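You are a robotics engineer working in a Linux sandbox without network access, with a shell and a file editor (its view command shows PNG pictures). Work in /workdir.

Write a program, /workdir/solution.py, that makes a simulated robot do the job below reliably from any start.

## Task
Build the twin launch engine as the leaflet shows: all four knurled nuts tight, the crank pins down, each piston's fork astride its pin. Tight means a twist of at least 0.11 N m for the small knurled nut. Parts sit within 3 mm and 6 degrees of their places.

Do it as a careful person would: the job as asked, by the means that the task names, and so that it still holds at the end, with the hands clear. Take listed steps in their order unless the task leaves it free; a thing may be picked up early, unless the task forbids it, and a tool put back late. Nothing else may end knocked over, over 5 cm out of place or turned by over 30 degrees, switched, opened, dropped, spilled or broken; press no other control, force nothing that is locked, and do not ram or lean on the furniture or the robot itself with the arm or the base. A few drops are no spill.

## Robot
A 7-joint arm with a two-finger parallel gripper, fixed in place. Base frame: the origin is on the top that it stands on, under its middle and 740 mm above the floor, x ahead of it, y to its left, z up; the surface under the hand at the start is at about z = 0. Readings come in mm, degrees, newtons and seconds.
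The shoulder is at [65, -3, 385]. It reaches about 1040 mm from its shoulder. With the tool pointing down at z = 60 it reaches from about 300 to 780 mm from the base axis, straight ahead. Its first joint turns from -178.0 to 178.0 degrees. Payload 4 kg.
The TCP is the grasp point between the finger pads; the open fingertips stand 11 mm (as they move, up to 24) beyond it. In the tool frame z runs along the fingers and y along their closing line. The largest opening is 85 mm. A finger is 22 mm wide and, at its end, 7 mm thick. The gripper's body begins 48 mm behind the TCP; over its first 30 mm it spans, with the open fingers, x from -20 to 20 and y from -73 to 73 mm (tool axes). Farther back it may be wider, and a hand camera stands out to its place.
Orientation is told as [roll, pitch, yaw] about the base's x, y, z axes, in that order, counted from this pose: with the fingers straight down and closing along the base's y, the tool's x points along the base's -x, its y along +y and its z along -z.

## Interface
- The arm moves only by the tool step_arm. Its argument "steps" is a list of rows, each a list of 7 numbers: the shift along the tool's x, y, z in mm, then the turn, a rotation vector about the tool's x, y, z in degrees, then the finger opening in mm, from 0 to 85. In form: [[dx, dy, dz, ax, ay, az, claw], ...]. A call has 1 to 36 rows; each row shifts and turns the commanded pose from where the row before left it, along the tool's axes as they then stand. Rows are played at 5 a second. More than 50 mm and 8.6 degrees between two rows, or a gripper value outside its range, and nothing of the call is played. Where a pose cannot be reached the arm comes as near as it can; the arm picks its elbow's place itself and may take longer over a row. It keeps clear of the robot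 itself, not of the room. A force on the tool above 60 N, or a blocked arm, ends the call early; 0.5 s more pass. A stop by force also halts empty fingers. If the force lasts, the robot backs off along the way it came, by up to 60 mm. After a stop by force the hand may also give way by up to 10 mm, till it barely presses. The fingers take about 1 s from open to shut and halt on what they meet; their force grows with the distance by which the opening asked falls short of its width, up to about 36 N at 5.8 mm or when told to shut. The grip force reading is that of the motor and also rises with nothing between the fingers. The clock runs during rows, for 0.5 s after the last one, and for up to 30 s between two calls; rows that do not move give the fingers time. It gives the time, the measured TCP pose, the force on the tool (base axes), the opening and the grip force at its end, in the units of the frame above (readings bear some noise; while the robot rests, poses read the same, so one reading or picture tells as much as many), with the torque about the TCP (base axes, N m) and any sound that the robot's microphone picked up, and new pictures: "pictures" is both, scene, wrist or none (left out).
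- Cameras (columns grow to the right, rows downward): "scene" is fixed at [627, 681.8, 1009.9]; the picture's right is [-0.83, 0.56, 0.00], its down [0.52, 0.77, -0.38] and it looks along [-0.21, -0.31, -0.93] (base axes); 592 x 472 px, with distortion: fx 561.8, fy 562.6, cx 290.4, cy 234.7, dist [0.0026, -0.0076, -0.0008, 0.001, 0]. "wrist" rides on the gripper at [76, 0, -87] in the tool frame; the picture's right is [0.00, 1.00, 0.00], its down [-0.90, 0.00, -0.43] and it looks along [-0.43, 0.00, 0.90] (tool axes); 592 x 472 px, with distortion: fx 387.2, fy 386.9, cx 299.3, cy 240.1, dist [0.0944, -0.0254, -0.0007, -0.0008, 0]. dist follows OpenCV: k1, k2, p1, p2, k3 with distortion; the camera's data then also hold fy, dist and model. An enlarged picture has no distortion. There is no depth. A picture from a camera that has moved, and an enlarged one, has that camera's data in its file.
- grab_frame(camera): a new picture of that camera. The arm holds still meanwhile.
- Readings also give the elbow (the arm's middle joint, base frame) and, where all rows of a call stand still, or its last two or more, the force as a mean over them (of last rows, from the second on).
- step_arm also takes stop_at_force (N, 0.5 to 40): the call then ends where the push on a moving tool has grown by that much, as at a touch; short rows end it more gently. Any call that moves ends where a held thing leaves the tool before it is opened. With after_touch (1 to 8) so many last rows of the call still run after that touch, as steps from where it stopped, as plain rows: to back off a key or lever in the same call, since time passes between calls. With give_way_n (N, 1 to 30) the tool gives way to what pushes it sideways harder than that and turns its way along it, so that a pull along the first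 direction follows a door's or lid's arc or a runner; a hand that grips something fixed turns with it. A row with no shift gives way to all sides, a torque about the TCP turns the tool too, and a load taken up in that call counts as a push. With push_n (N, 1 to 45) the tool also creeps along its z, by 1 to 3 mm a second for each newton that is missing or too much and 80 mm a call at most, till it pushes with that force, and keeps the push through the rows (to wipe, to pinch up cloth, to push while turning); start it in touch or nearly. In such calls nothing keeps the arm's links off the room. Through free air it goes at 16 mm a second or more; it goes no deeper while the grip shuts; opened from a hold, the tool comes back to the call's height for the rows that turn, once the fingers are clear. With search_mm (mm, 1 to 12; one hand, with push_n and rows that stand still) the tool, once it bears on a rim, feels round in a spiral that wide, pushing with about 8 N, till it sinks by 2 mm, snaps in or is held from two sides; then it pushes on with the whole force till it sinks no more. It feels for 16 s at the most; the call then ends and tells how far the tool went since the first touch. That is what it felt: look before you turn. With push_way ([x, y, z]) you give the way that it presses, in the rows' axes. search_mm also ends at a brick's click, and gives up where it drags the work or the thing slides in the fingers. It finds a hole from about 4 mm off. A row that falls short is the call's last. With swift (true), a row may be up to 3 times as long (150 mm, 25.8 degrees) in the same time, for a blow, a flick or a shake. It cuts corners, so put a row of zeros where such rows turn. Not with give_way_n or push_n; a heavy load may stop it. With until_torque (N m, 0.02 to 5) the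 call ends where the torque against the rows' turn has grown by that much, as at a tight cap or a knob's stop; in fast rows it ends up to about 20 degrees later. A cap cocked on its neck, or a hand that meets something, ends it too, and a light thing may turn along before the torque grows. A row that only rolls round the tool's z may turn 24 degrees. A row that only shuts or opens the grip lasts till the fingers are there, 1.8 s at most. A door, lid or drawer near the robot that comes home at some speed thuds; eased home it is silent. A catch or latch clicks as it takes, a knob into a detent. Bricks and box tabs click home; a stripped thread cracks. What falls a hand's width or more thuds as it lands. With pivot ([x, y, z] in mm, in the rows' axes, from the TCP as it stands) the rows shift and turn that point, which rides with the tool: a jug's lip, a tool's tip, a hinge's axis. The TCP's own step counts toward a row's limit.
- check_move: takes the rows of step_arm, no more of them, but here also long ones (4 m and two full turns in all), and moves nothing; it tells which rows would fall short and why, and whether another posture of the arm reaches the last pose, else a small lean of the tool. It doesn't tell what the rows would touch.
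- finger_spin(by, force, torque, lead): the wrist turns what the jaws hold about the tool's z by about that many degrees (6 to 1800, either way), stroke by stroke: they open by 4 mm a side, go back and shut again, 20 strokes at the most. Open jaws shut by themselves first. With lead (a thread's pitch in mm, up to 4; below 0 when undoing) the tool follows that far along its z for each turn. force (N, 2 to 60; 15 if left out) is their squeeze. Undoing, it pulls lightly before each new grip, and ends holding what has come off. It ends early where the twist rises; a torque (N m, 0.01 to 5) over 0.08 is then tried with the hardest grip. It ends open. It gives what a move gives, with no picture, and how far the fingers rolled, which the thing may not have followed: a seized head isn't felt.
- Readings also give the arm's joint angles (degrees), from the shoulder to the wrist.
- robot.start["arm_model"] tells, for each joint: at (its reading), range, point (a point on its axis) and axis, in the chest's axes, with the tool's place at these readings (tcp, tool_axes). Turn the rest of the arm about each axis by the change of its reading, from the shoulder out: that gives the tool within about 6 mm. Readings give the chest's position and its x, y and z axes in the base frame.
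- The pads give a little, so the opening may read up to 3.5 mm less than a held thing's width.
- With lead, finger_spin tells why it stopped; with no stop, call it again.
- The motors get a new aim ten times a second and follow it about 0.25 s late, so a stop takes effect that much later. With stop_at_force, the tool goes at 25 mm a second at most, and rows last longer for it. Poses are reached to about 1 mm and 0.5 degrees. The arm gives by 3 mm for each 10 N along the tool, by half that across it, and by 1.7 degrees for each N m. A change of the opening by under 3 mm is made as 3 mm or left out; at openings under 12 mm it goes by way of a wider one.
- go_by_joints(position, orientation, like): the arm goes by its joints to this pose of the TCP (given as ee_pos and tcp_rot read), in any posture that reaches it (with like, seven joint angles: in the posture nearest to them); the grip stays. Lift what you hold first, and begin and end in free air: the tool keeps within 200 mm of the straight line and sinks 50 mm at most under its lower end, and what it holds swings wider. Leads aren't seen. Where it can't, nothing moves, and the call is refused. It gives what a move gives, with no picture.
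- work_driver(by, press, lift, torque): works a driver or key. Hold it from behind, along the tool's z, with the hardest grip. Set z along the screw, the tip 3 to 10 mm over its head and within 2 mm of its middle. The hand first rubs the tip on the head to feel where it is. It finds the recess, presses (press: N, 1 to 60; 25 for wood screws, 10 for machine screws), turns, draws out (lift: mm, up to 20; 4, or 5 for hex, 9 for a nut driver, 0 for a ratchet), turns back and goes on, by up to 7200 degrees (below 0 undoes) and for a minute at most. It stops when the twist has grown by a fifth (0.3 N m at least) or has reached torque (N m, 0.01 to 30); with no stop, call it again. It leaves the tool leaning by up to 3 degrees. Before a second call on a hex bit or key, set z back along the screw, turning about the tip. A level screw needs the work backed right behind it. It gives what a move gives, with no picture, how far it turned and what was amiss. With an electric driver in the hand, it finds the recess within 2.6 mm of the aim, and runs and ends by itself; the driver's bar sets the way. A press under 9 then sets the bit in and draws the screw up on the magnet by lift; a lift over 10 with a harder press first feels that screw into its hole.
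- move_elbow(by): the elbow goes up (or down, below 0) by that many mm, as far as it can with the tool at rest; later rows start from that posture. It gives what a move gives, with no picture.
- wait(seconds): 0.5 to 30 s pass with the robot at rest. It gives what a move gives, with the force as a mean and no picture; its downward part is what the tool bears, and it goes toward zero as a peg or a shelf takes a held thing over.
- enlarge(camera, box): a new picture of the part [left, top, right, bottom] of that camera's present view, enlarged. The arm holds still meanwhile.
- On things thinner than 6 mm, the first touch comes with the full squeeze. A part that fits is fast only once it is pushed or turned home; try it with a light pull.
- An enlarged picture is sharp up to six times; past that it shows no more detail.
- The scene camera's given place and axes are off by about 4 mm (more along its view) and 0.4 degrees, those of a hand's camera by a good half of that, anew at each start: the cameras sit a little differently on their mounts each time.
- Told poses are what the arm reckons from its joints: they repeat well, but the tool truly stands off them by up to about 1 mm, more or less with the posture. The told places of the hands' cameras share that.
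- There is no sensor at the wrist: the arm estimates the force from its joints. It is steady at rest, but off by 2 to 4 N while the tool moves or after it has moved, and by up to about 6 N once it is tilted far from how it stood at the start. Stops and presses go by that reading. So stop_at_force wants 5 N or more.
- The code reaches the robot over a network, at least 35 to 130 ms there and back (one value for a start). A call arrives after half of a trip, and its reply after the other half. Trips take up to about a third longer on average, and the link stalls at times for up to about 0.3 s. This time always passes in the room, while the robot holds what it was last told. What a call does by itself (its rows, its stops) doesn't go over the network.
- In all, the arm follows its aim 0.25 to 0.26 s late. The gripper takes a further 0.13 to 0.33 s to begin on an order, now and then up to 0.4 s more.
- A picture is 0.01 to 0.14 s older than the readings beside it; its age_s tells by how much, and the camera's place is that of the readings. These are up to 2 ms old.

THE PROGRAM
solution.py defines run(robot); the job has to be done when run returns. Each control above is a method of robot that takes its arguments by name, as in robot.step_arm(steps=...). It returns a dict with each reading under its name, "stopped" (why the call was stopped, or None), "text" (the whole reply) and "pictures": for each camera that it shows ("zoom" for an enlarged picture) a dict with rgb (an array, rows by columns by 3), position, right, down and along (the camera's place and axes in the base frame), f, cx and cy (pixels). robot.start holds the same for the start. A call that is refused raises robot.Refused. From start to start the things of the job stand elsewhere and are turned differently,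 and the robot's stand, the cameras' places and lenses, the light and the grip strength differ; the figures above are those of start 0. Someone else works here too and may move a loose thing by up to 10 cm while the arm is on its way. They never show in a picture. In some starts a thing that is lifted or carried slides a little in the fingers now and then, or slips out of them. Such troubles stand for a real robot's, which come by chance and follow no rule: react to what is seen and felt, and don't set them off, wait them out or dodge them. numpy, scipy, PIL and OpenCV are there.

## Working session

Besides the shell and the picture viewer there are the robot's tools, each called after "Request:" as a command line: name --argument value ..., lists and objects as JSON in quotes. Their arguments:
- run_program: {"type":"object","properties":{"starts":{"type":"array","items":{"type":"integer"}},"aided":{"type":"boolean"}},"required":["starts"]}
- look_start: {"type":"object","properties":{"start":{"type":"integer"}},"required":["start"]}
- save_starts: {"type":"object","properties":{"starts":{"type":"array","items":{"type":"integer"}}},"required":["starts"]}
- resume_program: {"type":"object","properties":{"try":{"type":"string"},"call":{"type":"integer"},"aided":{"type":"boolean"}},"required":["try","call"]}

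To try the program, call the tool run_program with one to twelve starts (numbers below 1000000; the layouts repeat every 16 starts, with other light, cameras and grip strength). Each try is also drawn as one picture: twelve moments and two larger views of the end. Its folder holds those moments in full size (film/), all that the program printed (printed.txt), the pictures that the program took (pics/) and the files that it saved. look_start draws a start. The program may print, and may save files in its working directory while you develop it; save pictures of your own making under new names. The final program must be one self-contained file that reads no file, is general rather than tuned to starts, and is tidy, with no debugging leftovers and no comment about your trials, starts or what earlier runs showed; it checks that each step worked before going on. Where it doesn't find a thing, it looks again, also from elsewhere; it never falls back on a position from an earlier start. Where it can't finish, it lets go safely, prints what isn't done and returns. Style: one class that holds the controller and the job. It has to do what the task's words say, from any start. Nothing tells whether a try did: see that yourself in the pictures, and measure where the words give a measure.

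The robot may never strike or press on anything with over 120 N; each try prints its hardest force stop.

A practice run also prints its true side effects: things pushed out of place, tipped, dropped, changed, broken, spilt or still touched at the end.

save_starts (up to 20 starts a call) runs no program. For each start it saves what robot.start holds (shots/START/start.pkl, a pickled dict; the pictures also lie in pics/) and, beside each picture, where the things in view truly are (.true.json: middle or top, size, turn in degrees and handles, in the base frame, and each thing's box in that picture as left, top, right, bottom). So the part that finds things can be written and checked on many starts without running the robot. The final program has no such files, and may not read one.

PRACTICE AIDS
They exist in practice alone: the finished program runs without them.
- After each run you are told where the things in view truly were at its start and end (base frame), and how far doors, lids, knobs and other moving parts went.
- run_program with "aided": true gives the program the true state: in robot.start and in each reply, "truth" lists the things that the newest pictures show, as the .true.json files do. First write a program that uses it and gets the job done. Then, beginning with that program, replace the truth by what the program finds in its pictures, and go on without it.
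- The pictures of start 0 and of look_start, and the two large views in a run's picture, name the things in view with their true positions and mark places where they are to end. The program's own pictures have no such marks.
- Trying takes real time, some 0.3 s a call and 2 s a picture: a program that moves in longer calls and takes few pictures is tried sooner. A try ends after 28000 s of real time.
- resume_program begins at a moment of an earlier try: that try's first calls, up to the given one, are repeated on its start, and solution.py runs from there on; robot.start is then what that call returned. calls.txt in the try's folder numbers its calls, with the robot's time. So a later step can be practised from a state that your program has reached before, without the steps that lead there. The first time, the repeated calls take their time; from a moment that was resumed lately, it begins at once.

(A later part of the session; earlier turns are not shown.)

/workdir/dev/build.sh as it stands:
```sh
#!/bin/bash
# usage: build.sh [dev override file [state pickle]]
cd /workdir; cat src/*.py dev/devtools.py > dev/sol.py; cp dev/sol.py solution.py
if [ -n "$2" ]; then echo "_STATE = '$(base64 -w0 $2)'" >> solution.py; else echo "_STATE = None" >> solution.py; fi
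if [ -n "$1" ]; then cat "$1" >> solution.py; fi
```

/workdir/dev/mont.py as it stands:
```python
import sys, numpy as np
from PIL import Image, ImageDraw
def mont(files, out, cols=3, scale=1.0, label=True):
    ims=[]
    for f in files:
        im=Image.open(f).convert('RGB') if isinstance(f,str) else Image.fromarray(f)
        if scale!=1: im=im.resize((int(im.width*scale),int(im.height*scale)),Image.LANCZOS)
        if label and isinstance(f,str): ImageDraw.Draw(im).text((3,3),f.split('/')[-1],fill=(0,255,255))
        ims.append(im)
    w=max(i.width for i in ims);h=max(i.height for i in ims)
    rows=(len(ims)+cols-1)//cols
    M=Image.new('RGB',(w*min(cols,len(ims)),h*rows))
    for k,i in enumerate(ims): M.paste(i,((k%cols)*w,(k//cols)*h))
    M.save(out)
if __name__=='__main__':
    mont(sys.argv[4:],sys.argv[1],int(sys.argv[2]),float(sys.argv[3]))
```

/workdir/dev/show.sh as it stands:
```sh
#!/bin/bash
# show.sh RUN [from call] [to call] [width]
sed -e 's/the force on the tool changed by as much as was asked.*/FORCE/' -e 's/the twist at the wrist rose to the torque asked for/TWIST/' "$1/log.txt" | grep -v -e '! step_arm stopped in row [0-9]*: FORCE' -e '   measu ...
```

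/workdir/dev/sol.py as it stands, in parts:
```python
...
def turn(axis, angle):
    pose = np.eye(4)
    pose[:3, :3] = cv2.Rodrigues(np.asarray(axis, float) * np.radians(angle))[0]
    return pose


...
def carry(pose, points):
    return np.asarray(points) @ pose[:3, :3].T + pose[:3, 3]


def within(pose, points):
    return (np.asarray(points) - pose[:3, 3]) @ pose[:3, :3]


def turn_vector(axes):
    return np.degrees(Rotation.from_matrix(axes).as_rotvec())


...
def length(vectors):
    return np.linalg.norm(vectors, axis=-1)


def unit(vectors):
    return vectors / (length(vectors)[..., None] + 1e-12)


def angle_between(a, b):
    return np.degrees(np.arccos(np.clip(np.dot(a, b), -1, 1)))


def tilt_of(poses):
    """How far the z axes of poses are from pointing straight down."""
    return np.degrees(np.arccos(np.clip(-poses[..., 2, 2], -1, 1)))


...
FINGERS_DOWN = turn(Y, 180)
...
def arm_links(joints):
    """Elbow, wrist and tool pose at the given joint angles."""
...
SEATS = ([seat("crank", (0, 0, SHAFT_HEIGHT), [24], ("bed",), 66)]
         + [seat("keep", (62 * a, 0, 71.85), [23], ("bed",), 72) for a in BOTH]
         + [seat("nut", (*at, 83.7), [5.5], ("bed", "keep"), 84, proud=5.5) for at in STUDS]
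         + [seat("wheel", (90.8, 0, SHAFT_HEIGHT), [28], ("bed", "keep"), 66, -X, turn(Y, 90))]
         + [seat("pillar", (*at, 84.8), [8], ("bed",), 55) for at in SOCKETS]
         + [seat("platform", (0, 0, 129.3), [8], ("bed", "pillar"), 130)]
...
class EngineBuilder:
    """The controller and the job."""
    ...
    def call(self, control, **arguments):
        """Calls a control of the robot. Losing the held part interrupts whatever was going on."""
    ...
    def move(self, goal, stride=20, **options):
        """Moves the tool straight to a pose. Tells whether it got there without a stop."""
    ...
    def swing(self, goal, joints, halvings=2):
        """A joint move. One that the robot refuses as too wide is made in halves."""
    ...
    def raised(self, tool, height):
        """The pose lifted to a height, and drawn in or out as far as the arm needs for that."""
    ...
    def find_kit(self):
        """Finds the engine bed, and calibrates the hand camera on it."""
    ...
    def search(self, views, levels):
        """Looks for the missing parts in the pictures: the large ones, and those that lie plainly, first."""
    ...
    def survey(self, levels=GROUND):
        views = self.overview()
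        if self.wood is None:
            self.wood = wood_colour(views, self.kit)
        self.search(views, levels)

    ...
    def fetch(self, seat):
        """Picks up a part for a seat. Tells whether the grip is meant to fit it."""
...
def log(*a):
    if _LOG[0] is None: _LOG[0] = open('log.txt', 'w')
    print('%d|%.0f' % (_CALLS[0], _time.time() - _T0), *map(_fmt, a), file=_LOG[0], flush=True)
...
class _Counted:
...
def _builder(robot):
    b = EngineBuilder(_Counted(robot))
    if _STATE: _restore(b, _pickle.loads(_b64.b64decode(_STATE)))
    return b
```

```bash
cd /workdir; cat src/30_sight.py
```

```text
# ---------------------------------------------------------------- pictures

def make_view(picture, mount=np.eye(4)):
    """A picture with its camera's pose and the edge data that the fits use."""
    left, _, right = np.linalg.svd(np.array([picture["right"], picture["down"], picture["along"]]).T)
    told = frame(picture["position"], left @ right)
    view = Record(rgb=picture["rgb"], told=told, pose=told @ mount, f=picture["f"], blockers=[],
                  centre=np.array([picture["cx"], picture["cy"]]), size=np.array(picture["rgb"].shape[1::-1]))
    smooth = cv2.GaussianBlur(np.sqrt(view.rgb.astype(np.float32) + 8), (0, 0), 0.9)
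    gx, gy = cv2.Sobel(smooth, -1, 1, 0, scale=1 / 8), cv2.Sobel(smooth, -1, 0, 1, scale=1 / 8)
    view.tensor = np.dstack([(gx * gx - gy * gy).sum(2), 2 * (gx * gy).sum(2)])
    view.noise = max(0.04, float(np.sqrt(np.median((gx * gx + gy * gy).sum(2)))))
    view.gaps = view.tints = None
    return view


def project(view, points):
    local = within(view.pose, points)
    return local[..., :2] / np.maximum(local[..., 2:], 1.0) * view.f + view.centre


def inside(view, pixels, border=3):
    half = (view.size - 1) / 2
    return (np.abs(pixels[..., 0] - half[0]) < half[0] - border) & (np.abs(pixels[..., 1] - half[1]) < half[1] - border)


def pixels_per_mm(view, point):
    return view.f / length(point - view.pose[:3, 3])


def on_level(view, pixels, height):
    """Where the rays through pixels meet a level plane."""
    ways = np.insert((np.asarray(pixels) - view.centre) / view.f, 2, 1, -1) @ view.pose[:3, :3].T
    return view.pose[:3, 3] + ways * (height - view.pose[2, 3]) / np.minimum(ways[..., 2:], -0.05)


def edge_gaps(view):
    """For eight edge directions, each pixel's distance from the nearest such edge."""
    if view.gaps is None:
        strength = np.sqrt(length(view.tensor)) / view.noise
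        normal = np.arctan2(view.tensor[..., 1], view.tensor[..., 0]) / 2
        dx, dy = [(50 * strength * f(normal)).astype(np.int16) for f in (np.cos, np.sin)]
        edges = cv2.Canny(dx, dy, 140, 230, L2gradient=True) > 0
        bins = [edges & (np.cos(2 * (normal - k * np.pi / 8)) > 0.65) for k in range(8)]
        view.gaps = np.stack([4 * np.minimum(cv2.distanceTransform(np.uint8(~b), cv2.DIST_L2, 3), 63.75)
                              for b in bins]).astype(np.uint8)
    return view.gaps


def blocked(view, points, blockers, swell=0.0):
    """Which points are hidden from the camera by the given things or the view's own blockers."""
    result = np.zeros(len(points), bool)
    eye = view.pose[:3, 3]
    for thing, extra in [(t, swell) for t in blockers] + [(t, swell + 1) for t in view.blockers]:
        result |= hidden(thing.shape, within(thing.pose, points), within(thing.pose, eye), extra)
    return result


def seen_edges(view, shape, pose, blockers, spacing=0.0):
    """The points, directions and spacing of the shape's edges that this view can show."""
    spacing = max(spacing, 2 / pixels_per_mm(view, carry(pose, shape.middle)))
    every = int(spacing / shape.step) | 1
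    points, ways, shows = outline(shape, within(pose, view.pose[:3, 3]), every)
    points, ways = carry(pose, points[shows]), ways[shows[0]] @ pose[:3, :3].T
    shows = inside(view, project(view, points))
    shows[shows] = ~blocked(view, points[shows], blockers)
    return points[shows], ways[shows], shape.step * every


def find_edges(view, points, ways, spacing, reach):
    """Looks across each model edge, up to about reach mm, for the picture's three likeliest edges.

    Gives their offsets in mm and strengths, and the way in space that the offsets measure.
    """
    local = within(view.pose, points)
    scale = view.f / np.maximum(local[:, 2], 1.0)
    pixels = project(view, points)
    along = (project(view, points + 0.1 * ways) - pixels) * 10
    normal = unit(along)[:, ::-1] * (-1, 1)
    reach = max(reach * np.median(scale), 1.5)
    steps = np.arange(-int(1.6 * reach) - 2, int(1.6 * reach) + 3)
    at = (pixels[:, None] + steps[:, None] * normal[:, None]).astype(np.float32)
    tensor = cv2.remap(view.tensor, at[..., 0], at[..., 1], cv2.INTER_LINEAR)
    nx, ny = normal[:, :1], normal[:, 1:]
    edge = np.sqrt(np.maximum(tensor[..., 0] * (nx * nx - ny * ny) + tensor[..., 1] * 2 * nx * ny, 0))
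    before, here, after = edge[:, :-2], edge[:, 1:-1], edge[:, 2:]
    offset = steps[1:-1] + np.clip((before - after) / np.minimum(2 * (before - 2 * here + after), -1e-9), -0.5, 0.5)
    contrast = np.maximum(here - 1.5 * view.noise, 0) * ((here >= before) & (here > after))
    strength = contrast / (contrast + 0.25)
    best = np.arange(len(points))[:, None], np.argsort(-strength / (1 + (offset / reach) ** 2), 1)[:, :3]
    across = np.c_[normal, -(normal * local[:, :2]).sum(1) / np.maximum(local[:, 2], 1.0)] @ view.pose[:3, :3].T
    return Record(offset=offset[best] / scale[:, None], strength=strength[best], across=across,
                  extent=spacing * np.minimum(length(along) / scale, 1), blur=np.hypot(0.25, 0.7 / scale))


def best_step(rows, found, prior, strayed, reach):
    """The change of the unknowns that lays most model edges on found ones, tried from many sides.

    Each row tells how an edge point moves across its edge with the unknowns.
    """
    offset, strength, extent, blur = (np.concatenate([getattr(f, name) for f in found])
                                      for name in ("offset", "strength", "extent", "blur"))
    scatter = np.linalg.inv(rows.T @ (rows * extent[:, None]) / (extent.sum() + 1) * 5 / reach ** 2 + prior)
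    steps = np.random.default_rng(0).normal(size=(1 if reach < 0.5 else 16, len(prior)))
    steps = steps @ np.linalg.cholesky(scatter).T * (np.arange(len(steps)) > 0)[:, None]
    for width in reach * np.array([0.6, 0.45, 0.35, 0.25, 0.2, 0.15, 0.15]):
        miss = offset - (steps @ rows.T)[..., None]
        match = strength / (1 + miss ** 2 / (2 * blur ** 2 + width ** 2)[:, None]) ** 2
        share = match ** 3
        miss, match = (miss * share).sum(2) / (share.sum(2) + 1e-30), match.max(2)
        weight = match * extent / blur ** 2
        normal = (rows.T * weight[:, None]) @ rows + prior
        pull = (weight * miss) @ rows - (steps + strayed) @ prior
        steps = steps + np.linalg.solve(normal, pull[..., None])[..., 0]
    best = np.argmax(match @ extent - 0.25 * ((steps + strayed) @ prior * (steps + strayed)).sum(1))
    return Record(step=steps[best], score=match[best] @ extent / (extent.sum() + 10), extent=extent.sum())


def leeway(position, tilt, axes=np.eye(3)):
    """A prior for fit(): how far (mm, degrees) a pose may stray along and about the given axes."""
    spreads = np.r_[np.broadcast_to(position, 3), np.radians(np.broadcast_to(tilt, 3))]
    both = np.kron(np.eye(2), axes)
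    return both @ np.diag(spreads ** -2.0) @ both.T


FREE, LEVEL = leeway(10, 30), leeway(10, (0.02, 0.02, 30))
COARSE, FINE = (4, 2, 1, 0.4), (1.5, 0.8, 0.4)


def view_slack(view, point, calibrate):
    """A prior for a view's own shift. It is looser along the view, where a small error of size tells much."""
    way = point - view.pose[:3, 3]
    along = np.outer(unit(way), unit(way))
    return (np.eye(3) - along) / 0.5 ** 2 + along / (0.5 if calibrate else 0.008 * length(way)) ** 2


def fit(views, shape, start, blockers=(), prior=FREE, reaches=FINE, calibrate=False):
    """Moves a shape till its edges lie on the pictures' edges.

    Each of several views may be shifted a little, since the arm stands off its told poses.
    To calibrate, the hand camera's seat on its mount is fitted too.
    """
    common = 12 if calibrate else 6
    slack = [view_slack(view, start[:3, 3], calibrate) for view in views if len(views) > 1]
    prior = block_diag(prior, *[leeway(2, 0.23)] * calibrate, *slack)
    unknowns = np.zeros(len(prior))
    result = Record(score=0.0, extent=0.0)
    for reach in reaches:
        pose, rows, found = nudged(start, unknowns[:6]), [], []
        for number, view in enumerate(views):
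            own = slice(common + 3 * number, common + 3 * number + 3)
            if calibrate:
                view.pose = view.told @ nudged(np.eye(4), unknowns[6:12])
            points, ways, spacing = seen_edges(view, shape, shift(*unknowns[own]) @ pose if slack else pose,
                                               blockers, reach * (1 + calibrate))
            if len(points):
                found.append(find_edges(view, points, ways, spacing, reach))
                across = found[-1].across
                local = across @ view.pose[:3, :3]
                rows.append(np.zeros((len(points), len(unknowns))))
                rows[-1][:, :6] = np.c_[across, np.cross(points - pose[:3, 3], across)]
                if calibrate:
                    rows[-1][:, 6:12] = -np.c_[local, np.cross(within(view.pose, points), local)]
                if slack:
                    rows[-1][:, own] = across
        if rows:
            result = best_step(np.vstack(rows), found, prior, unknowns, reach)
            unknowns += result.step
    result.pose = nudged(start, unknowns[:6])
    result.mount = nudged(np.eye(4), unknowns[6:12]) if calibrate else None
    return result


def sweep(views, shape, poses, offsets, tolerance, budget=120):
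    """Rough edge score of every pose at every offset from it: an array, poses by offsets."""
    poses = np.asarray(poses)
    total, count = np.zeros((len(poses), len(offsets))), np.full((len(poses), 1), 0.3 * budget)
    every = max(1, (len(shape.edges) + len(shape.flanks)) // (2 * budget))
    middle = carry(poses[0], shape.middle)
    for view in views:
        gaps, scale = edge_gaps(view), pixels_per_mm(view, middle)
        worth = np.exp(-0.5 * (np.arange(256) / (4 * max(tolerance * scale, 1))) ** 2).astype(np.float32)
        moves = np.round(project(view, middle + offsets) - project(view, middle)).astype(int) @ (1, view.size[0])
        points, ways, shows = outline(shape, [within(p, view.pose[:3, 3]) for p in poses], every)
        points = points @ poses[:, :3, :3].transpose(0, 2, 1) + poses[:, None, :3, 3]
        pixels = project(view, points)
        along = project(view, points + ways @ poses[:, :3, :3].transpose(0, 2, 1)) - pixels
        bins = np.round(np.arctan2(along[..., 0], -along[..., 1]) * 8 / np.pi).astype(int) % 8
        places = np.round(pixels).astype(int) @ (1, view.size[0]) + bins * view.size.prod()
        weights = np.float32(length(along) / scale * shows * inside(view, pixels))
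        count += weights.sum(1, keepdims=True)
        for number, weight in enumerate(weights):
            used = weight > 0
            total[number] += weight[used] @ worth.take(gaps.take(places[number, used, None] + moves, mode="clip"))
    return total / count


def best_of(scores, poses, offsets, count):
    """The best offset of each of the count best poses."""
    return [shift(*offsets[scores[k].argmax()]) @ poses[k] for k in np.argsort(-scores.max(1))[:count]]


def red_patches(view, height):
    """The middles of the picture's maroon patches on a level plane, the largest first."""
    red, green, blue = np.moveaxis(cv2.blur(view.rgb, (3, 3)).astype(float), 2, 0)
    labels, count = ndimage.label(ndimage.binary_closing((red > 1.7 * green + 8) & (red > 1.5 * blue), iterations=2))
    patches = []
    for number in range(1, count + 1):
        pixels = np.argwhere(labels == number)[:, ::-1]
        middle = on_level(view, pixels.mean(0), height)
        patches.append((len(pixels) / pixels_per_mm(view, middle) ** 2, middle))
    return [middle for area, middle in sorted(patches, key=lambda patch: -patch[0]) if area > 1500]
```

```bash
cd /workdir; grep -B22 misplaced runs/039_start58/log.txt | cut -c1-140 | sed -n 4,14p; grep -h -B19 misplaced runs/03[69]_*/log.txt | grep sits | awk '{gsub(/[][]/,""); print $3,$8,$9}' | sort -n | awk '{a[NR]=$0} END{for(i=1;i<=6;i++) print a[i]}';  grep -h -B19 misplaced runs/03[69]_*/log.txt | grep sits | awk '{gsub(/[][]/,""); print $8,$9,$3}' | sort -rn | head -4; grep -h " crank 0" runs/03[269]_*/log.txt | awk '{print $5}' | tr '\n' ' '; dev/show.sh runs/039_start58 880 1000 150 | head -40
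```

```text
1028|1687   sits 0.69 0.91 [-0.03 0.13 0.14] 0.20 0.47 0.69 0.69 157.04
1028|1688   sits 0.57 0.89 [0.36 0.21 0.13] 0.43 0.26 0.57 0.57 97.04
1028|1688   sits 0.64 0.72 [0.25 0.05 -0.16] 0.30 0.51 0.64 0.67 168.74
1028|1688   sits 0.61 0.79 [0.53 -0.08 0.49] 0.72 0.20 0.61 0.61 151.60
1028|1688   sits 0.26 0.11 [0.07 1.40 0.93] 1.72 6.17 0.26 0.25 210.05
1028|1688   sits 0.25 0.14 [0.78 0.64 0.70] 1.44 1.95 0.25 0.27 180.62
1028|1689   sits 0.62 0.99 [0.88 0.26 0.12] 0.93 0.31 0.62 0.62 1215.40
1028|1689   sits 0.49 0.86 [0.32 -0.08 0.04] 0.33 1.52 0.49 0.49 579.92
1028|1690   sits 0.50 0.68 [0.07 0.21 0.39] 0.45 0.26 0.50 0.50 1160.16
1028|1690   sits 0.47 0.55 [0.83 0.36 -0.25] 1.03 0.26 0.47 0.47 1244.29
1028|1690   sits 0.46 0.45 [0.67 0.62 -0.22] 1.19 0.79 0.46 0.47 1434.03
0.18 0.64 1.87
0.21 0.37 1.99
0.22 0.82 0.91
0.22 0.97 1.44
0.23 0.87 3.22
0.23 1.10 1.47
2.74 4.54 0.48
1.88 2.84 0.29
1.87 0.55 0.48
1.79 1.44 0.29
[-0.07 [0.48 [0.27 [0.31 [-0.27 [0.10 [-0.33 -4.87 -0.23 -4.18 0.10 [0.25 -31.26 1.60 11.31 0.33 786.04 [-0.43 -0.74 [0.42 0.37 1.46 581.41 [0.14 -1.48 -10.82 0.31 -1.05 -10.44 -1.92 [-0.24 79.02 25.01 0.29 1.15 [0.16 29.64 -2.72 [0.58 -0.16 -0.85 [-0.27 -1.44 -11.27 0.10 -53.05 2.16 [0.24 -2.22 -11.15 -0.22 [0.12 76.53 16.48 0.56 7.55 0.42 [0.30 77.35 13.90 0.98 10.80 0.86 [0.27 -3.24 -9.38 -10.04 -10.20 -10.26 -9.70 -9.94 -2.92 -8.83 -0.84 -0.03 11.04 0.23 [-0.18 0.69 1.74 0.02 2.85 [-0.12 -78.95 -11.50 0.73 5.22 0.13 [-0.18 -8.11 0.37 -0.32 [0.20 -76.71 -14.63 -0.85 [0.09 -33.72 -2.87 -10.92 -0.50 882 inspect head 2 [100.9 130.8 2.28] 17.49 0.61 0.95 (3.08 22.69)
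882 plan (5.36 True 18 30 2.62)
888   pre 0.58 0.94 [1.00 -0.31 0.00]
890   closed 17.60 18 26.50
893   hand 17.60 0.60 0.96 (0 0 0) [0.80 0.26 -1.17] [0.69 0.62 -0.19]
894   ref 2 [51.0 8.00 77.0 128.0 166.0 -51.0 -104.0] [-6.00 37.0 0.00 78.0 2.00 81.0 5.00]
894   ref 1 [51.0 8.00 77.0 128.0 166.0 -51.0 -104.0] [23.0 23.0 38.0 103.0 84.0 15.00 -50.0]
895   ref 0 [39.0 14.00 60.0 117.0 127.0 -18.00 -78.0] [23.0 23.0 38.0 103.0 84.0 15.00 -50.0]
895   ref 2 [39.0 14.00 60.0 117.0 127.0 -18.00 -78.0] [-6.00 35.0 0.00 72.0 2.00 88.0 5.00]
895   ref 1 [39.0 14.00 60.0 117.0 127.0 -18.00 -78.0] [17.00 24.0 30.0 95.0 64.0 35.0 -36.0]
895   ref 0 [39.0 14.00 60.0 117.0 127.0 -18.00 -78.0] [28.0 19.00 45.0 106.0 96.0 8.00 -57.0]
895   ref 2 [39.0 14.00 60.0 117.0 127.0 -18.00 -78.0] [-9.00 15.00 0.00 85.0 0.00 75.0 -33.0]
895   ref 1 [39.0 14.00 60.0 117.0 127.0 -18.00 -78.0] [15.00 14.00 30.0 101.0 63.0 28.0 -55.0]
895   ref 0 [39.0 14.00 60.0 117.0 127.0 -18.00 -78.0] [27.0 14.00 45.0 109.0 95.0 5.00 -66.0]
896   ref 2 [46.0 13.00 68.0 114.0 134.0 -22.0 -85.0] [-9.00 15.00 0.00 85.0 0.00 75.0 -37.0]
896   ref 1 [46.0 13.00 68.0 114.0 134.0 -22.0 -85.0] [19.00 14.00 34.0 100.0 67.0 27.0 -61.0]
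896   ref 0 [46.0 13.00 68.0 114.0 134.0 -22.0 -85.0] [33.0 14.00 51.0 107.0 101.0 2.00 -73.0]
896 TROUBLE the arm found no free way
896 == seat head [-24.0 0.00 172.3]
896   ref 2 [46.0 13.00 68.0 114.0 134.0 -22.0 -85.0] [-8.00 37.0 0.00 77.0 -1.00 81.0 -7.00]
896   ref 1 [46.0 13.00 68.0 114.0 134.0 -22.0 -85.0] [19.00 25.0 34.0 96.0 67.0 30.0 -46.0]
896   ref 0 [46.0 13.00 68.0 114.0 134.0 -22.0 -85.0] [33.0 19.00 51.0 105.0 100.0 4.00 -66.0]
896   ref 2 [46.0 13.00 68.0 114.0 134.0 -22.0 -85.0] [-8.00 35.0 -0.00 72.0 -1.00 88.0 -7.00]
896   ref 1 [46.0 13.00 68.0 114.0 134.0 -22.0 -85.0] [19.00 24.0 34.0 93.0 67.0 33.0 -46.0]
896   ref 0 [46.0 13.00 68.0 114.0 134.0 -22.0 -85.0] [33.0 19.00 51.0 104.0 100.0 6.00 -66.0]
896   ref 2 [46.0 13.00 68.0 114.0 134.0 -22.0 -85.0] [-9.00 15.00 0.00 85.0 0.00 75.0 -44.0]
896   ref 1 [46.0 13.00 68.0 114.0 134.0 -22.0 -85.0] [19.00 14.00 34.0 100.0 67.0 27.0 -64.0]
896   ref 0 [46.0 13.00 68.0 114.0 134.0 -22.0 -85.0] [33.0 14.00 51.0 107.0 101.0 2.00 -75.0]
896   ref 2 [46.0 13.00 68.0 114.0 134.0 -22.0 -85.0] [-9.00 15.00 0.00 85.0 0.00 75.0 -44.0]
896   ref 1 [46.0 13.00 68.0 114.0 134.0 -22.0 -85.0] [19.00 14.00 34.0 100.0 67.0 27.0 -64.0]
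896   ref 0 [46.0 13.00 68.0 114.0 134.0 -22.0 -85.0] [33.0 14.00 51.0 107.0 101.0 2.00 -75.0]
896 TROUBLE the arm found no free way
896 == seat head [-24.0 0.00 172.3]
896   ref 2 [46.0 13.00 68.0 114.0 134.0 -22.0 -85.0] [-3.00 37.0 -0.00 79.0 6.00 79.0 16.00]
896   ref 1 [46.0 13.00 68.0 114.0 134.0 -22.0 -85.0] [22.0 25.0 34.0 97.0 70.0 29.0 -34.0]
896   ref 0 [46.0 13.00 68.0 114.0 134.0 -22.0 -85.0] [34.0 19.00 51.0 105.0 102.0 3.00 -60.0]
896   ref 2 [46.0 13.00 68.0 114.0 134.0 -22.0 -85.0] [-3.00 34.0 0.00 74.0 5.00 87.0 17.00]
896   ref 1 [46.0 13.00 68.0 114.0 134.0 -22.0 -85.0] [22.0 24.0 34.0 94.0 70.0 33.0 -34.0]
896   ref 0 [46.0 13.00 68.0 114.0 134.0 -22.0 -85.0] [34.0 18.00 51.0 104.0 102.0 5.00 -60.0]
896   ref 2 [46.0 13.00 68.0 114.0 134.0 -22.0 -85.0] [-9.00 15.00 0.00 85.0 0.00 75.0 -32.0]
```

```bash
cd /workdir; sed -n '/^876|/,/^900|/p' runs/039_start58/log.txt | grep -v "ref [012] " | cut -c1-200 | uniq -f1 | head -24; sed -n 883,903p runs/039_start58/calls.txt | tr '\n' ';'; ls runs/039_start58/state* | tail -8; cat runs/039_*/log.txt runs/036_*/log.txt| grep "ref 2" | cut -d' ' -f4- | awk '{k=$3 $4 $5 $6; if(k!=p) print; p=k}' | cut -c1-130 | head -40
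```

```text
883 1987.8 s step_arm;884 1989.0 s step_arm;885 1995.5 s go_by_joints;886 1996.9 s step_arm;887 1998.0 s wait;888 1998.2 s enlarge;889 1999.7 s step_arm;890 2001.5 s step_arm;891 2003.8 s step_arm;892 2004.9 s wait;893 2005.1 s enlarge;894 2008.9 s step_arm;895 2012.2 s go_by_joints;896 2014.8 s step_arm;897 2039.8 s go_by_joints;898 2042.1 s go_by_joints;899 2046.1 s go_by_joints;900 2047.6 s step_arm;901 2048.7 s wait;902 2048.9 s enlarge;903 2050.4 s step_arm;runs/039_start58/state_0784.pkl
runs/039_start58/state_0828.pkl
runs/039_start58/state_0873.pkl
runs/039_start58/state_0896.pkl
runs/039_start58/state_0906.pkl
runs/039_start58/state_0943.pkl
runs/039_start58/state_0963.pkl
runs/039_start58/state_1018.pkl
ref 2 [57.0 65.0 -4.00 27.0 8.00 59.0 6.00] [18.00 27.0 0.00 117.0 109.0 -46.0 -51.0]
ref 2 [38.0 46.0 -1.00 72.0 55.0 6.00 -20.00] [18.00 21.0 0.00 114.0 117.0 -49.0 -62.0]
ref 2 [-13.00 46.0 -54.0 124.0 -106.0 -40.0 -80.0] [42.0 43.0 0.00 98.0 11.00 48.0 40.0]
ref 2 [2.00 42.0 -38.0 116.0 -86.0 -15.00 -42.0] [42.0 39.0 -0.00 97.0 10.00 52.0 41.0]
ref 2 [-1.00 40.0 -43.0 115.0 -102.0 -18.00 -26.0] [42.0 37.0 -0.00 95.0 10.00 56.0 42.0]
ref 2 [-8.00 38.0 -53.0 112.0 -114.0 -25.0 -14.00] [42.0 33.0 0.00 93.0 9.00 62.0 43.0]
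ref 2 [38.0 39.0 62.0 139.0 118.0 -39.0 -65.0] [46.0 48.0 -0.00 84.0 0.00 49.0 -1.00]
ref 2 [-35.0 47.0 1.00 94.0 -35.0 75.0 -34.0] [71.0 35.0 -0.00 126.0 -77.0 -37.0 27.0]
ref 2 [-12.00 69.0 0.00 42.0 4.00 38.0 -8.00] [6.00 44.0 0.00 112.0 -92.0 -27.0 46.0]
ref 2 [29.0 35.0 2.00 98.0 -2.00 48.0 -115.0] [78.0 46.0 0.00 125.0 -113.0 -63.0 9.00]
ref 2 [-6.00 69.0 3.00 28.0 10.00 65.0 -43.0] [-43.0 46.0 -0.00 123.0 123.0 -64.0 -11.00]
ref 2 [102.0 30.0 98.0 126.0 146.0 -63.0 -132.0] [-2.00 22.0 0.00 103.0 1.00 56.0 2.00]
ref 2 [80.0 25.0 79.0 120.0 117.0 -34.0 -104.0] [-2.00 18.00 -0.00 97.0 0.00 65.0 2.00]
ref 2 [61.0 21.0 61.0 116.0 88.0 -10.00 -77.0] [4.00 15.00 0.00 85.0 0.00 75.0 -37.0]
ref 2 [-53.0 38.0 -94.0 123.0 -138.0 -67.0 157.0] [-12.00 23.0 -0.00 101.0 -0.00 57.0 -2.00]
ref 2 [-45.0 34.0 -74.0 112.0 -112.0 -40.0 127.0] [-12.00 19.00 -0.00 95.0 -0.00 65.0 -2.00]
ref 2 [-37.0 32.0 -57.0 107.0 -82.0 -15.00 94.0] [-1.00 15.00 0.00 85.0 0.00 75.0 44.0]
ref 2 [51.0 8.00 77.0 128.0 166.0 -51.0 -104.0] [-6.00 37.0 0.00 78.0 2.00 81.0 5.00]
ref 2 [39.0 14.00 60.0 117.0 127.0 -18.00 -78.0] [-6.00 35.0 0.00 72.0 2.00 88.0 5.00]
ref 2 [46.0 13.00 68.0 114.0 134.0 -22.0 -85.0] [-9.00 15.00 0.00 85.0 0.00 75.0 -37.0]
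ref 2 [22.0 78.0 -1.00 14.00 -14.00 67.0 6.00] [70.0 34.0 0.00 136.0 -82.0 -36.0 15.00]
ref 2 [-6.00 21.0 1.00 125.0 -1.00 64.0 -0.00] [8.00 57.0 -24.0 81.0 -7.00 99.0 151.0]
ref 2 [65.0 59.0 -1.00 56.0 35.0 96.0 48.0] [78.0 30.0 0.00 122.0 -118.0 -52.0 36.0]
ref 2 [74.0 38.0 5.00 84.0 -35.0 33.0 32.0] [78.0 25.0 -0.00 119.0 -122.0 -56.0 44.0]
ref 2 [27.0 68.0 1.00 34.0 -28.0 62.0 -116.0] [67.0 59.0 -0.00 55.0 11.00 95.0 21.0]
ref 2 [-1.00 39.0 61.0 137.0 118.0 -39.0 62.0] [4.00 34.0 36.0 129.0 -43.0 30.0 -8.00]
ref 2 [25.0 73.0 1.00 35.0 9.00 44.0 -19.00] [65.0 37.0 -0.00 135.0 -77.0 -31.0 14.00]
ref 2 [8.00 49.0 -1.00 109.0 8.00 -23.0 -3.00] [32.0 43.0 -30.0 120.0 -72.0 -31.0 -122.0]
ref 2 [23.0 70.0 2.00 22.0 -54.0 69.0 76.0] [124.0 65.0 44.0 49.0 11.00 110.0 -118.0]
ref 2 [47.0 36.0 -1.00 90.0 1.00 55.0 -48.0] [85.0 20.00 0.00 122.0 0.00 37.0 5.00]
ref 2 [74.0 24.0 -2.00 114.0 2.00 42.0 -9.00] [85.0 20.00 0.00 122.0 0.00 37.0 5.00]
ref 2 [81.0 21.0 -2.00 120.0 2.00 39.0 1.00] [85.0 20.00 0.00 122.0 0.00 37.0 5.00]
ref 2 [81.0 21.0 -4.00 121.0 2.00 38.0 2.00] [85.0 20.00 0.00 122.0 0.00 37.0 5.00]
ref 2 [82.0 21.0 -4.00 122.0 2.00 38.0 2.00] [84.0 20.00 0.00 123.0 -0.00 37.0 -24.0]
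ref 2 [82.0 21.0 -2.00 122.0 1.00 38.0 -3.00] [84.0 20.00 0.00 123.0 -0.00 37.0 -24.0]
ref 2 [83.0 21.0 -1.00 122.0 0.00 38.0 -8.00] [84.0 20.00 0.00 123.0 -0.00 37.0 -24.0]
ref 2 [82.0 20.00 -0.00 123.0 0.00 37.0 -53.0] [87.0 19.00 0.00 125.0 0.00 36.0 93.0]
ref 2 [83.0 19.00 -2.00 124.0 1.00 37.0 19.00] [87.0 19.00 0.00 125.0 0.00 36.0 93.0]
ref 2 [82.0 19.00 -4.00 124.0 2.00 37.0 36.0] [87.0 19.00 0.00 125.0 0.00 36.0 93.0]
ref 2 [81.0 19.00 -6.00 124.0 3.00 37.0 49.0] [87.0 19.00 0.00 125.0 0.00 36.0 93.0]
```

```bash
cd /workdir; cat > dev/ex_ref.py <<'E'


def run(robot):
    b = _builder(robot)
    b.move(b.raised(b.aim, 400))
    def go(q, like=True, tag=''):
        q = np.array(q, float); goal = arm_links(q)[2]; q0 = b.joints
        path = np.array([arm_links(q0 + s * (q - q0))[2][:3, 3] for s in np.linspace(0, 1, 21)])
        way = unit(path[-1] - path[0]); off = path - path[0]; dev = length(off - np.outer(off @ way, way)).max()
        angles = Rotation.from_matrix((goal @ FINGERS_DOWN)[:3, :3]).as_euler("xyz", degrees=True)
        try:
            b.call('go_by_joints', position=goal[:3, 3].tolist(), orientation=angles.tolist(), **({'like': q.tolist()} if like else {})); ok = 'OK'
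        except robot.Refused: ok = 'REFUSED'
        log(tag, ok, q0.round(), q.round(), 'dev', dev, 'sink', min(path[0, 2], path[-1, 2]) - path[:, 2].min(), 'at', goal[:3, 3].round(), '->', b.joints.round())
        return ok == 'OK'
    A = [46, 13, 68, 114, 134, -22, -85]
    def back():
        if length(b.joints - A) > 15:
            go(A, tag='back') or (go([46, 13, 30, 100, 60, 40, -85], tag='b1'), go([46, 13, 50, 105, 134, 30, -85], tag='b2'), go(A, tag='b3'))
    for q, like in (([33, 14, 51, 107, 101, 2, -73], True), ([19, 14, 34, 100, 67, 27, -61], True), ([-9, 15, 0, 85, 0, 75, -37], True), ([-9, 15, 0, 85, 0, 75, -37], False),
                    ([46, 13, 68, 114, 134, 25, -85], True), ([46, 13, 68, 100, 60, -22, -11], True), ([30, 13, 40, 100, 134, -22, -85], True), ([-8, 37, 0, 77, -1, 81, -7], False)):
        back(); go(q, like, 'test%d' % like)
E
dev/build.sh dev/ex_ref.py
```

```text
(no output)
```

Request:
run_program --starts '[58]'

```text
start 58: the program ran to its end; ended at 84 s after 20 calls; force stops 0; side effects: none; picture: runs/042_start58/film.png
truly, at the start (base frame, mm): bright twin crank middle [590.0, 61.0, 30.0], turned 135.0 degrees; brass bearing keep middle [815.0, -102.0, 18.0], turned -140.0 degrees; brass bearing keep middle [815.0, -228.0, 18.0], turned -165.0 degrees; maroon disc wheel middle [422.0, 108.0, 48.0], turned -44.0 degrees; turned pillar middle [701.0, -117.0, 61.0], turned 135.0 degrees; turned pillar middle [665.0, -152.0, 61.0], turned 135.0 degrees; turned pillar middle [668.0, -83.0, 61.0], turned 135.0 degrees; turned pillar middle [632.0, -119.0, 61.0], turned 135.0 degrees; maroon cylinder platform middle [636.0, -264.0, 24.0], turned 135.0 degrees; lagged cylinder middle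 [351.0, 104.0, 38.0], turned 128.0 degrees; fork-ended piston middle [318.0, 64.0, 87.0], turned 135.0 degrees; brass gland head middle [326.0, -61.0, 15.0], turned -19.0 degrees; lagged cylinder middle [388.0, 313.0, 38.0], turned -10.0 degrees; fork-ended piston middle [255.0, 127.0, 87.0], turned 135.0 degrees; brass gland head middle [288.0, 301.0, 13.0], turned 150.0 degrees; small knurled nut middle [646.0, -178.0, 18.0], turned -146.0 degrees
truly, at the end (base frame, mm): bright twin crank middle [590.0, 61.0, 30.0], turned 135.0 degrees; brass bearing keep middle [815.0, -102.0, 18.0], turned -140.0 degrees; brass bearing keep middle [815.0, -228.0, 18.0], turned -165.0 degrees; maroon disc wheel middle [422.0, 108.0, 48.0], turned -44.0 degrees; turned pillar middle [701.0, -117.0, 61.0], turned 135.0 degrees; turned pillar middle [665.0, -152.0, 61.0], turned 135.0 degrees; turned pillar middle [668.0, -83.0, 61.0], turned 135.0 degrees; turned pillar middle [632.0, -119.0, 61.0], turned 135.0 degrees; maroon cylinder platform middle [636.0, -264.0, 24.0], turned 135.0 degrees; lagged cylinder middle [351.0, 104.0, 38.0], turned 128.0 degrees; fork-ended piston middle [318.0, 64.0, 87.0], turned 135.0 degrees; brass gland head middle [326.0, -61.0, 15.0], turned -19.0 degrees; lagged cylinder middle [388.0, 313.0, 38.0], turned -10.0 degrees; fork-ended piston middle [255.0, 127.0, 87.0], turned 135.0 degrees; brass gland head middle [288.0, 301.0, 13.0], turned 150.0 degrees; small knurled nut middle [646.0, -178.0, 18.0], turned -146.0 degrees
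```

```bash
cd /workdir; grep -v '!' runs/042_start58/log.txt | sed -e 's/\.00\?//g' | cut -c1-220
```

```text
2|3 back OK [20 17 -21 89 6 75 138] [46 13 68 114 134 -22 -85] dev 171.38 sink 4.42 at [582 -105 424] -> [50 11 73 116 136 -22 -85]
3|4 test1 OK [50 11 73 116 136 -22 -85] [33 14 51 107 101 2 -73] dev 14.23 sink 0 at [664 -169 530] -> [34 12 52 108 101 3 -72]
4|5 back OK [34 12 52 108 101 3 -72] [46 13 68 114 134 -22 -85] dev 16.81 sink 0 at [582 -105 424] -> [51 11 73 116 135 -22 -85]
5|6 test1 OK [51 11 73 116 135 -22 -85] [19 14 34 100 67 27 -61] dev 62.16 sink 0 at [628 -256 544] -> [19 13 34 101 68 27 -61]
6|7 back OK [19 13 34 101 68 27 -61] [46 13 68 114 134 -22 -85] dev 64.19 sink 0 at [582 -105 424] -> [51 11 73 116 135 -22 -84]
7|9 test1 OK [51 11 73 116 135 -22 -84] [-9 15 0 85 0 75 -37] dev 166.71 sink 0.80 at [500 -70 429] -> [-8 15 2 85 -0 75 -37]
7|9 back REFUSED [-8 15 2 85 -0 75 -37] [46 13 68 114 134 -22 -85] dev 183.38 sink 0 at [582 -105 424] -> [-8 15 2 85 -0 75 -37]
8|10 b1 OK [-8 15 2 85 -0 75 -37] [46 13 30 100 60 40 -85] dev 52.32 sink 3.18 at [642 9 523] -> [44 12 28 100 60 41 -85]
9|11 b2 OK [44 12 28 100 60 41 -85] [46 13 50 105 134 30 -85] dev 12.34 sink 0 at [695 -97 683] -> [42 10 44 106 133 32 -82]
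10|12 b3 OK [42 10 44 106 133 32 -82] [46 13 68 114 134 -22 -85] dev 33.97 sink 0 at [582 -105 424] -> [51 11 73 116 136 -21 -86]
11|13 test0 OK [51 11 73 116 136 -21 -86] [-9 15 0 85 0 75 -37] dev 168.45 sink 0 at [500 -70 429] -> [42 40 97 86 137 -93 -176]
12|14 back OK [42 40 97 86 137 -93 -176] [46 13 68 114 134 -22 -85] dev 15.24 sink 10.65 at [582 -105 424] -> [50 11 72 116 136 -22 -86]
13|15 test1 OK [50 11 72 116 136 -22 -86] [46 13 68 114 134 25 -85] dev 25.36 sink 0 at [602 -265 611] -> [45 9 65 115 132 28 -80]
14|16 back OK [45 9 65 115 132 28 -80] [46 13 68 114 134 -22 -85] dev 26.31 sink 0 at [582 -105 424] -> [51 11 73 116 136 -22 -86]
15|17 test1 OK [51 11 73 116 136 -22 -86] [46 13 68 100 60 -22 -11] dev 25.94 sink 0 at [709 -78 677] -> [46 9 65 101 59 -19 -7]
16|19 back OK [46 9 65 101 59 -19 -7] [46 13 68 114 134 -22 -85] dev 28.65 sink 0 at [582 -105 424] -> [51 12 74 116 136 -22 -86]
17|20 test1 OK [51 12 74 116 136 -22 -86] [30 13 40 100 134 -22 -85] dev 6.86 sink 0 at [679 2 504] -> [33 12 44 101 133 -23 -84]
18|20 back OK [33 12 44 101 133 -23 -84] [46 13 68 114 134 -22 -85] dev 6.63 sink 0 at [582 -105 424] -> [51 11 73 116 136 -22 -86]
19|21 test0 OK [51 11 73 116 136 -22 -86] [-8 37 0 77 -1 81 -7] dev 142.95 sink 0 at [517 -59 294] -> [26 53 72 78 139 -96 -152]
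```

```bash
cd /workdir; sed -e 's/    b.move(b.raised(b.aim, 400))/    b.find_kit(); b.survey(); b.fetch(SEATS[17]); log("held at", b.joints.round()); b.move(b.raised(b.aim, 400)); log("raised", b.joints.round())/' -e "s/'at', goal/'tilt', tilt_of(goal).round(), 'at', goal/" dev/ex_ref.py > dev/ex_ref2.py; dev/build.sh dev/ex_ref2.py
```

```text
(no output)
```

Request:
run_program --starts '[58]'

```text
start 58: the program ran to its end; ended at 206 s after 84 calls; force stops 0; side effects: lt head0 is still touched; picture: runs/043_start58/film.png
truly, at the start (base frame, mm): bright twin crank middle [590.0, 61.0, 30.0], turned 135.0 degrees; brass bearing keep middle [815.0, -102.0, 18.0], turned -140.0 degrees; brass bearing keep middle [815.0, -228.0, 18.0], turned -165.0 degrees; maroon disc wheel middle [422.0, 108.0, 48.0], turned -44.0 degrees; turned pillar middle [701.0, -117.0, 61.0], turned 135.0 degrees; turned pillar middle [665.0, -152.0, 61.0], turned 135.0 degrees; turned pillar middle [668.0, -83.0, 61.0], turned 135.0 degrees; turned pillar middle [632.0, -119.0, 61.0], turned 135.0 degrees; maroon cylinder platform middle [636.0, -264.0, 24.0], turned 135.0 degrees; lagged cylinder middle [351.0, 104.0, 38.0], turned 128.0 degrees; fork-ended piston middle [318.0, 64.0, 87.0], turned 135.0 degrees; brass gland head middle [326.0, -61.0, 15.0], turned -19.0 degrees; lagged cylinder middle [388.0, 313.0, 38.0], turned -10.0 degrees; fork-ended piston middle [255.0, 127.0, 87.0], turned 135.0 degrees; brass gland head middle [288.0, 301.0, 13.0], turned 150.0 degrees; small knurled nut middle [646.0, -178.0, 18.0], turned -146.0 degrees
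truly, at the end (base frame, mm): bright twin crank middle [590.0, 61.0, 30.0], turned 135.0 degrees; brass bearing keep middle [815.0, -102.0, 18.0], turned -140.0 degrees; brass bearing keep middle [815.0, -228.0, 18.0], turned -165.0 degrees; maroon disc wheel middle [422.0, 108.0, 48.0], turned -44.0 degrees; turned pillar middle [701.0, -117.0, 61.0], turned 135.0 degrees; turned pillar middle [665.0, -152.0, 61.0], turned 135.0 degrees; turned pillar middle [668.0, -83.0, 61.0], turned 135.0 degrees; turned pillar middle [632.0, -119.0, 61.0], turned 135.0 degrees; maroon cylinder platform middle [636.0, -264.0, 24.0], turned 135.0 degrees; lagged cylinder middle [351.0, 104.0, 38.0], turned 128.0 degrees; fork-ended piston middle [318.0, 64.0, 87.0], turned 135.0 degrees; brass gland head middle [511.0, -57.0, 265.0], turned -51.0 degrees; lagged cylinder middle [388.0, 313.0, 38.0], turned -10.0 degrees; fork-ended piston middle [255.0, 127.0, 87.0], turned 135.0 degrees; brass gland head middle [288.0, 301.0, 13.0], turned 150.0 degrees; small knurled nut middle [646.0, -178.0, 18.0], turned -146.0 degrees
```

```bash
cd /workdir; grep -v -e '!' -e found runs/043_start58/log.txt | sed -e 's/\.00\?//g' | cut -c1-220
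```

```text
20|19 kit 0.46 [492.8 -39.5 -0.12] [0.37 3.96 -3.73] [06 0.17 -03]
59|78   measure (0.58 0.43 0.58 0.58 0.58 0.29)
59|78 inspect head 2 [100.9 126.5 79] 40.23 0.58 0.94 (1.10 0.23)
59|87 plan (6.31 True 18 30 26.49)
65|93   pre 0.61 0.94 [0.33 -0.72 0]
67|95   closed 17.60 18 26.90
70|98   hand 17.60 0.61 0.95 (0 0 0) [0.18 0.33 -0.58] [0.55 09 -0.15]
70|98 held at [-46 52 -0 141 76 -26 0]
71|100 raised [-34 -4 11 118 154 -73 -98]
72|102 back OK [-34 -4 11 118 154 -73 -98] [46 13 68 114 134 -22 -85] dev 36.53 sink 19.45 tilt 44 at [582 -105 424] -> [50 11 73 115 136 -22 -86]
72|102 test1 REFUSED [50 11 73 115 136 -22 -86] [33 14 51 107 101 2 -73] dev 14.84 sink 0 tilt 65 at [664 -169 530] -> [50 11 73 115 136 -22 -86]
72|103 test1 REFUSED [50 11 73 115 136 -22 -86] [19 14 34 100 67 27 -61] dev 63.30 sink 0 tilt 64 at [628 -256 544] -> [50 11 73 115 136 -22 -86]
72|103 test1 REFUSED [50 11 73 115 136 -22 -86] [-9 15 0 85 0 75 -37] dev 167.46 sink 0.49 tilt 5 at [500 -70 429] -> [50 11 73 115 136 -22 -86]
73|105 test0 OK [50 11 73 115 136 -22 -86] [-9 15 0 85 0 75 -37] dev 167.46 sink 0.49 tilt 5 at [500 -70 429] -> [42 40 97 86 136 -94 -175]
74|108 back OK [42 40 97 86 136 -94 -175] [46 13 68 114 134 -22 -85] dev 15.92 sink 113 tilt 44 at [582 -105 424] -> [50 11 72 115 138 -22 -87]
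75|110 test1 OK [50 11 72 115 138 -22 -87] [46 13 68 114 134 25 -85] dev 25.85 sink 0 tilt 83 at [602 -265 611] -> [44 9 64 115 131 28 -79]
76|111 back OK [44 9 64 115 131 28 -79] [46 13 68 114 134 -22 -85] dev 26.86 sink 0 tilt 44 at [582 -105 424] -> [52 12 74 116 135 -22 -84]
77|114 test1 OK [52 12 74 116 135 -22 -84] [46 13 68 100 60 -22 -11] dev 25.88 sink 0 tilt 83 at [709 -78 677] -> [47 10 67 102 59 -20 -7]
78|116 back OK [47 10 67 102 59 -20 -7] [46 13 68 114 134 -22 -85] dev 28.91 sink 0 tilt 44 at [582 -105 424] -> [51 12 74 115 135 -23 -85]
79|117 test1 OK [51 12 74 115 135 -23 -85] [30 13 40 100 134 -22 -85] dev 6.84 sink 0 tilt 53 at [679 2 504] -> [31 12 41 101 134 -22 -85]
80|119 back OK [31 12 41 101 134 -22 -85] [46 13 68 114 134 -22 -85] dev 6.97 sink 0 tilt 44 at [582 -105 424] -> [50 11 72 115 137 -22 -86]
81|121 test0 OK [50 11 72 115 137 -22 -86] [-8 37 0 77 -1 81 -7] dev 1431 sink 0 tilt 15 at [517 -59 294] -> [26 52 71 78 139 -96 -152]
```

```bash
cd /workdir/dev; cat > t_ref.py <<'E'
from ov import *
import re
for l in open('../runs/043_start58/log.txt'):
    m=re.search(r'(OK|REFUSED) \[(.*?)\] \[(.*?)\].*-> \[(.*?)\]',l)
    if m:
        q0,q1,q2=(np.array(m.group(k).split(),float) for k in (2,3,4))
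        if m.group(1)=='OK': q1=q2
        T=[arm_links(q0+s*(q1-q0))[2] for s in np.linspace(0,1,11)]
        g=[t[2,:3] for t in T]
        print(m.group(1),'from0',np.round([angle_between(g[0],x) for x in g][2::2]),'tilt',np.round([tilt_of(t) for t in T][::2]),'turn',np.round([length(turn_vector(T[0][:3,:3].T@t[:3,:3])) for t in T][2::2]))
E
python t_ref.py
```

```text
OK from0 [ 8. 16. 24. 35. 46.] tilt [26. 27. 28. 31. 36. 45.] turn [ 8. 16. 24. 35. 46.]
REFUSED from0 [ 6. 11. 16. 19. 23.] tilt [45. 50. 55. 59. 63. 65.] turn [ 6. 13. 18. 24. 29.]
REFUSED from0 [11. 20. 26. 29. 29.] tilt [45. 55. 64. 68. 68. 64.] turn [13. 26. 37. 47. 57.]
REFUSED from0 [21. 30. 27. 25. 45.] tilt [45. 64. 69. 58. 34.  5.] turn [26. 48. 67. 81. 93.]
OK from0 [14. 26. 36. 42. 45.] tilt [45. 37. 30. 22. 14.  5.] turn [18. 37. 55. 74. 93.]
OK from0 [ 9. 18. 27. 36. 45.] tilt [ 5. 14. 22. 29. 37. 44.] turn [20. 39. 58. 76. 94.]
OK from0 [ 9. 17. 26. 34. 42.] tilt [44. 52. 60. 68. 76. 84.] turn [10. 19. 29. 38. 48.]
OK from0 [ 8. 16. 25. 33. 42.] tilt [84. 76. 68. 60. 51. 44.] turn [10. 19. 29. 38. 48.]
OK from0 [ 7. 15. 23. 31. 39.] tilt [44. 51. 59. 67. 75. 82.] turn [ 8. 17. 25. 33. 40.]
OK from0 [ 8. 16. 24. 32. 39.] tilt [82. 75. 67. 59. 51. 44.] turn [ 8. 16. 24. 32. 40.]
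OK from0 [ 2.  4.  6.  8. 10.] tilt [44. 46. 47. 49. 51. 54.] turn [ 3.  7. 10. 13. 17.]
OK from0 [ 2.  4.  6.  8. 10.] tilt [54. 51. 50. 48. 46. 44.] turn [ 3.  7. 10. 13. 16.]
OK from0 [11. 23. 34. 45. 54.] tilt [44. 35. 25. 13.  1. 15.] turn [13. 28. 44. 61. 80.]
```

```bash
cd /workdir/dev; cat > t_ref.py <<'E'
from ov import *
import re
for l in open('../runs/043_start58/log.txt'):
    m=re.search(r'(OK|REFUSED) \[(.*?)\] \[(.*?)\].*-> \[(.*?)\]',l)
    if m:
        q0,q1,q2=(np.array(m.group(k).split(),float) for k in (2,3,4))
        if m.group(1)=='OK': q1=q2
        T=[arm_links(q0+s*(q1-q0))[2] for s in np.linspace(0,1,21)]
        p=carry(T[0],28*Z)
        dev=max(length(turn_vector((T[0]@turn(turn_vector(T[0][:3,:3].T@T[-1][:3,:3]),s))[:3,:3].T@t[:3,:3])) for s,t in zip(np.linspace(0,1,21),T))
        print(m.group(1)[:2],'slerpdev %.0f'%dev,[tuple(int(x) for x in within(t,p)) for t in T[2::4]])
E
python t_ref.py
```

```text
OK slerpdev 4 [(-18, -23, 18), (-49, -68, -10), (-74, -106, -45), (-98, -137, -83), (-122, -162, -119)]
RE slerpdev 3 [(-13, -15, 24), (-38, -44, 15), (-59, -67, 2), (-78, -86, -11), (-93, -100, -25)]
RE slerpdev 11 [(-24, -32, 22), (-67, -86, 0), (-98, -120, -27), (-119, -137, -48), (-128, -139, -57)]
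RE slerpdev 43 [(-46, -63, 13), (-112, -138, -37), (-136, -148, -56), (-98, -122, -21), (17, -71, 22)]
OK slerpdev 9 [(3, 4, 26), (15, 11, 27), (35, 14, 32), (62, 8, 37), (94, -12, 39)]
OK slerpdev 9 [(-17, -1, 20), (-41, -16, 2), (-50, -38, -16), (-44, -58, -33), (-29, -72, -45)]
OK slerpdev 2 [(0, -28, 26), (0, -83, 16), (3, -136, -2), (9, -185, -29), (17, -228, -63)]
OK slerpdev 1 [(-5, 28, 27), (-14, 85, 17), (-21, 140, 0), (-26, 190, -28), (-28, 236, -64)]
OK slerpdev 5 [(-26, -15, 28), (-76, -52, 21), (-118, -98, 5), (-150, -148, -20), (-172, -198, -53)]
OK slerpdev 5 [(12, 25, 28), (44, 74, 22), (86, 118, 6), (134, 152, -19), (186, 174, -53)]
OK slerpdev 1 [(-16, -2, 25), (-50, -8, 19), (-84, -14, 11), (-118, -21, 2), (-151, -28, -9)]
OK slerpdev 1 [(17, 1, 29), (52, 5, 32), (88, 8, 32), (122, 10, 31), (157, 11, 29)]
OK slerpdev 10 [(-2, 10, 19), (2, 32, -1), (20, 48, -28), (42, 54, -62), (60, 47, -102)]
```

```bash
cd /workdir; python - <<'E'
s=open('dev/ex_ref2.py').read()
i=s.index('    A = [46')
s=s[:i]+'''    A = [46, 13, 68, 114, 134, -22, -85]
    for d in (12, 18, 24, 30, 36, 50):
        q = b.joints.copy(); q0 = q.copy(); q[5] += d * (1 if q[5] < 0 else -1)
        if go(q, True, 'd%d' % d): go(q0, True, '  back')
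    go(A, tag='A')
    q = np.array([-9, 15, 0, 85, 0, 75, -37.]); log(b.swing(arm_links(q)[2], q, 4), b.joints.round())
    for d in (12, 18, 24, 30, 36, 50):
        q = b.joints.copy(); q0 = q.copy(); q[5] -= d
        if go(q, True, 'd%d' % d): go(q0, True, '  back')
'''
s=s.replace('b.find_kit(); b.survey(); b.fetch(SEATS[17]); log("held at", b.joints.round()); b.move(b.raised(b.aim, 400)); log("raised", b.joints.round())','b.claw = 0; b.aim = b.tool')
s=s.replace('b = _builder(robot)','b = EngineBuilder(_Counted(robot))')
open('dev/ex_ref3.py','w').write(s)
E
dev/build.sh dev/ex_ref3.py
```

```text
(no output)
```

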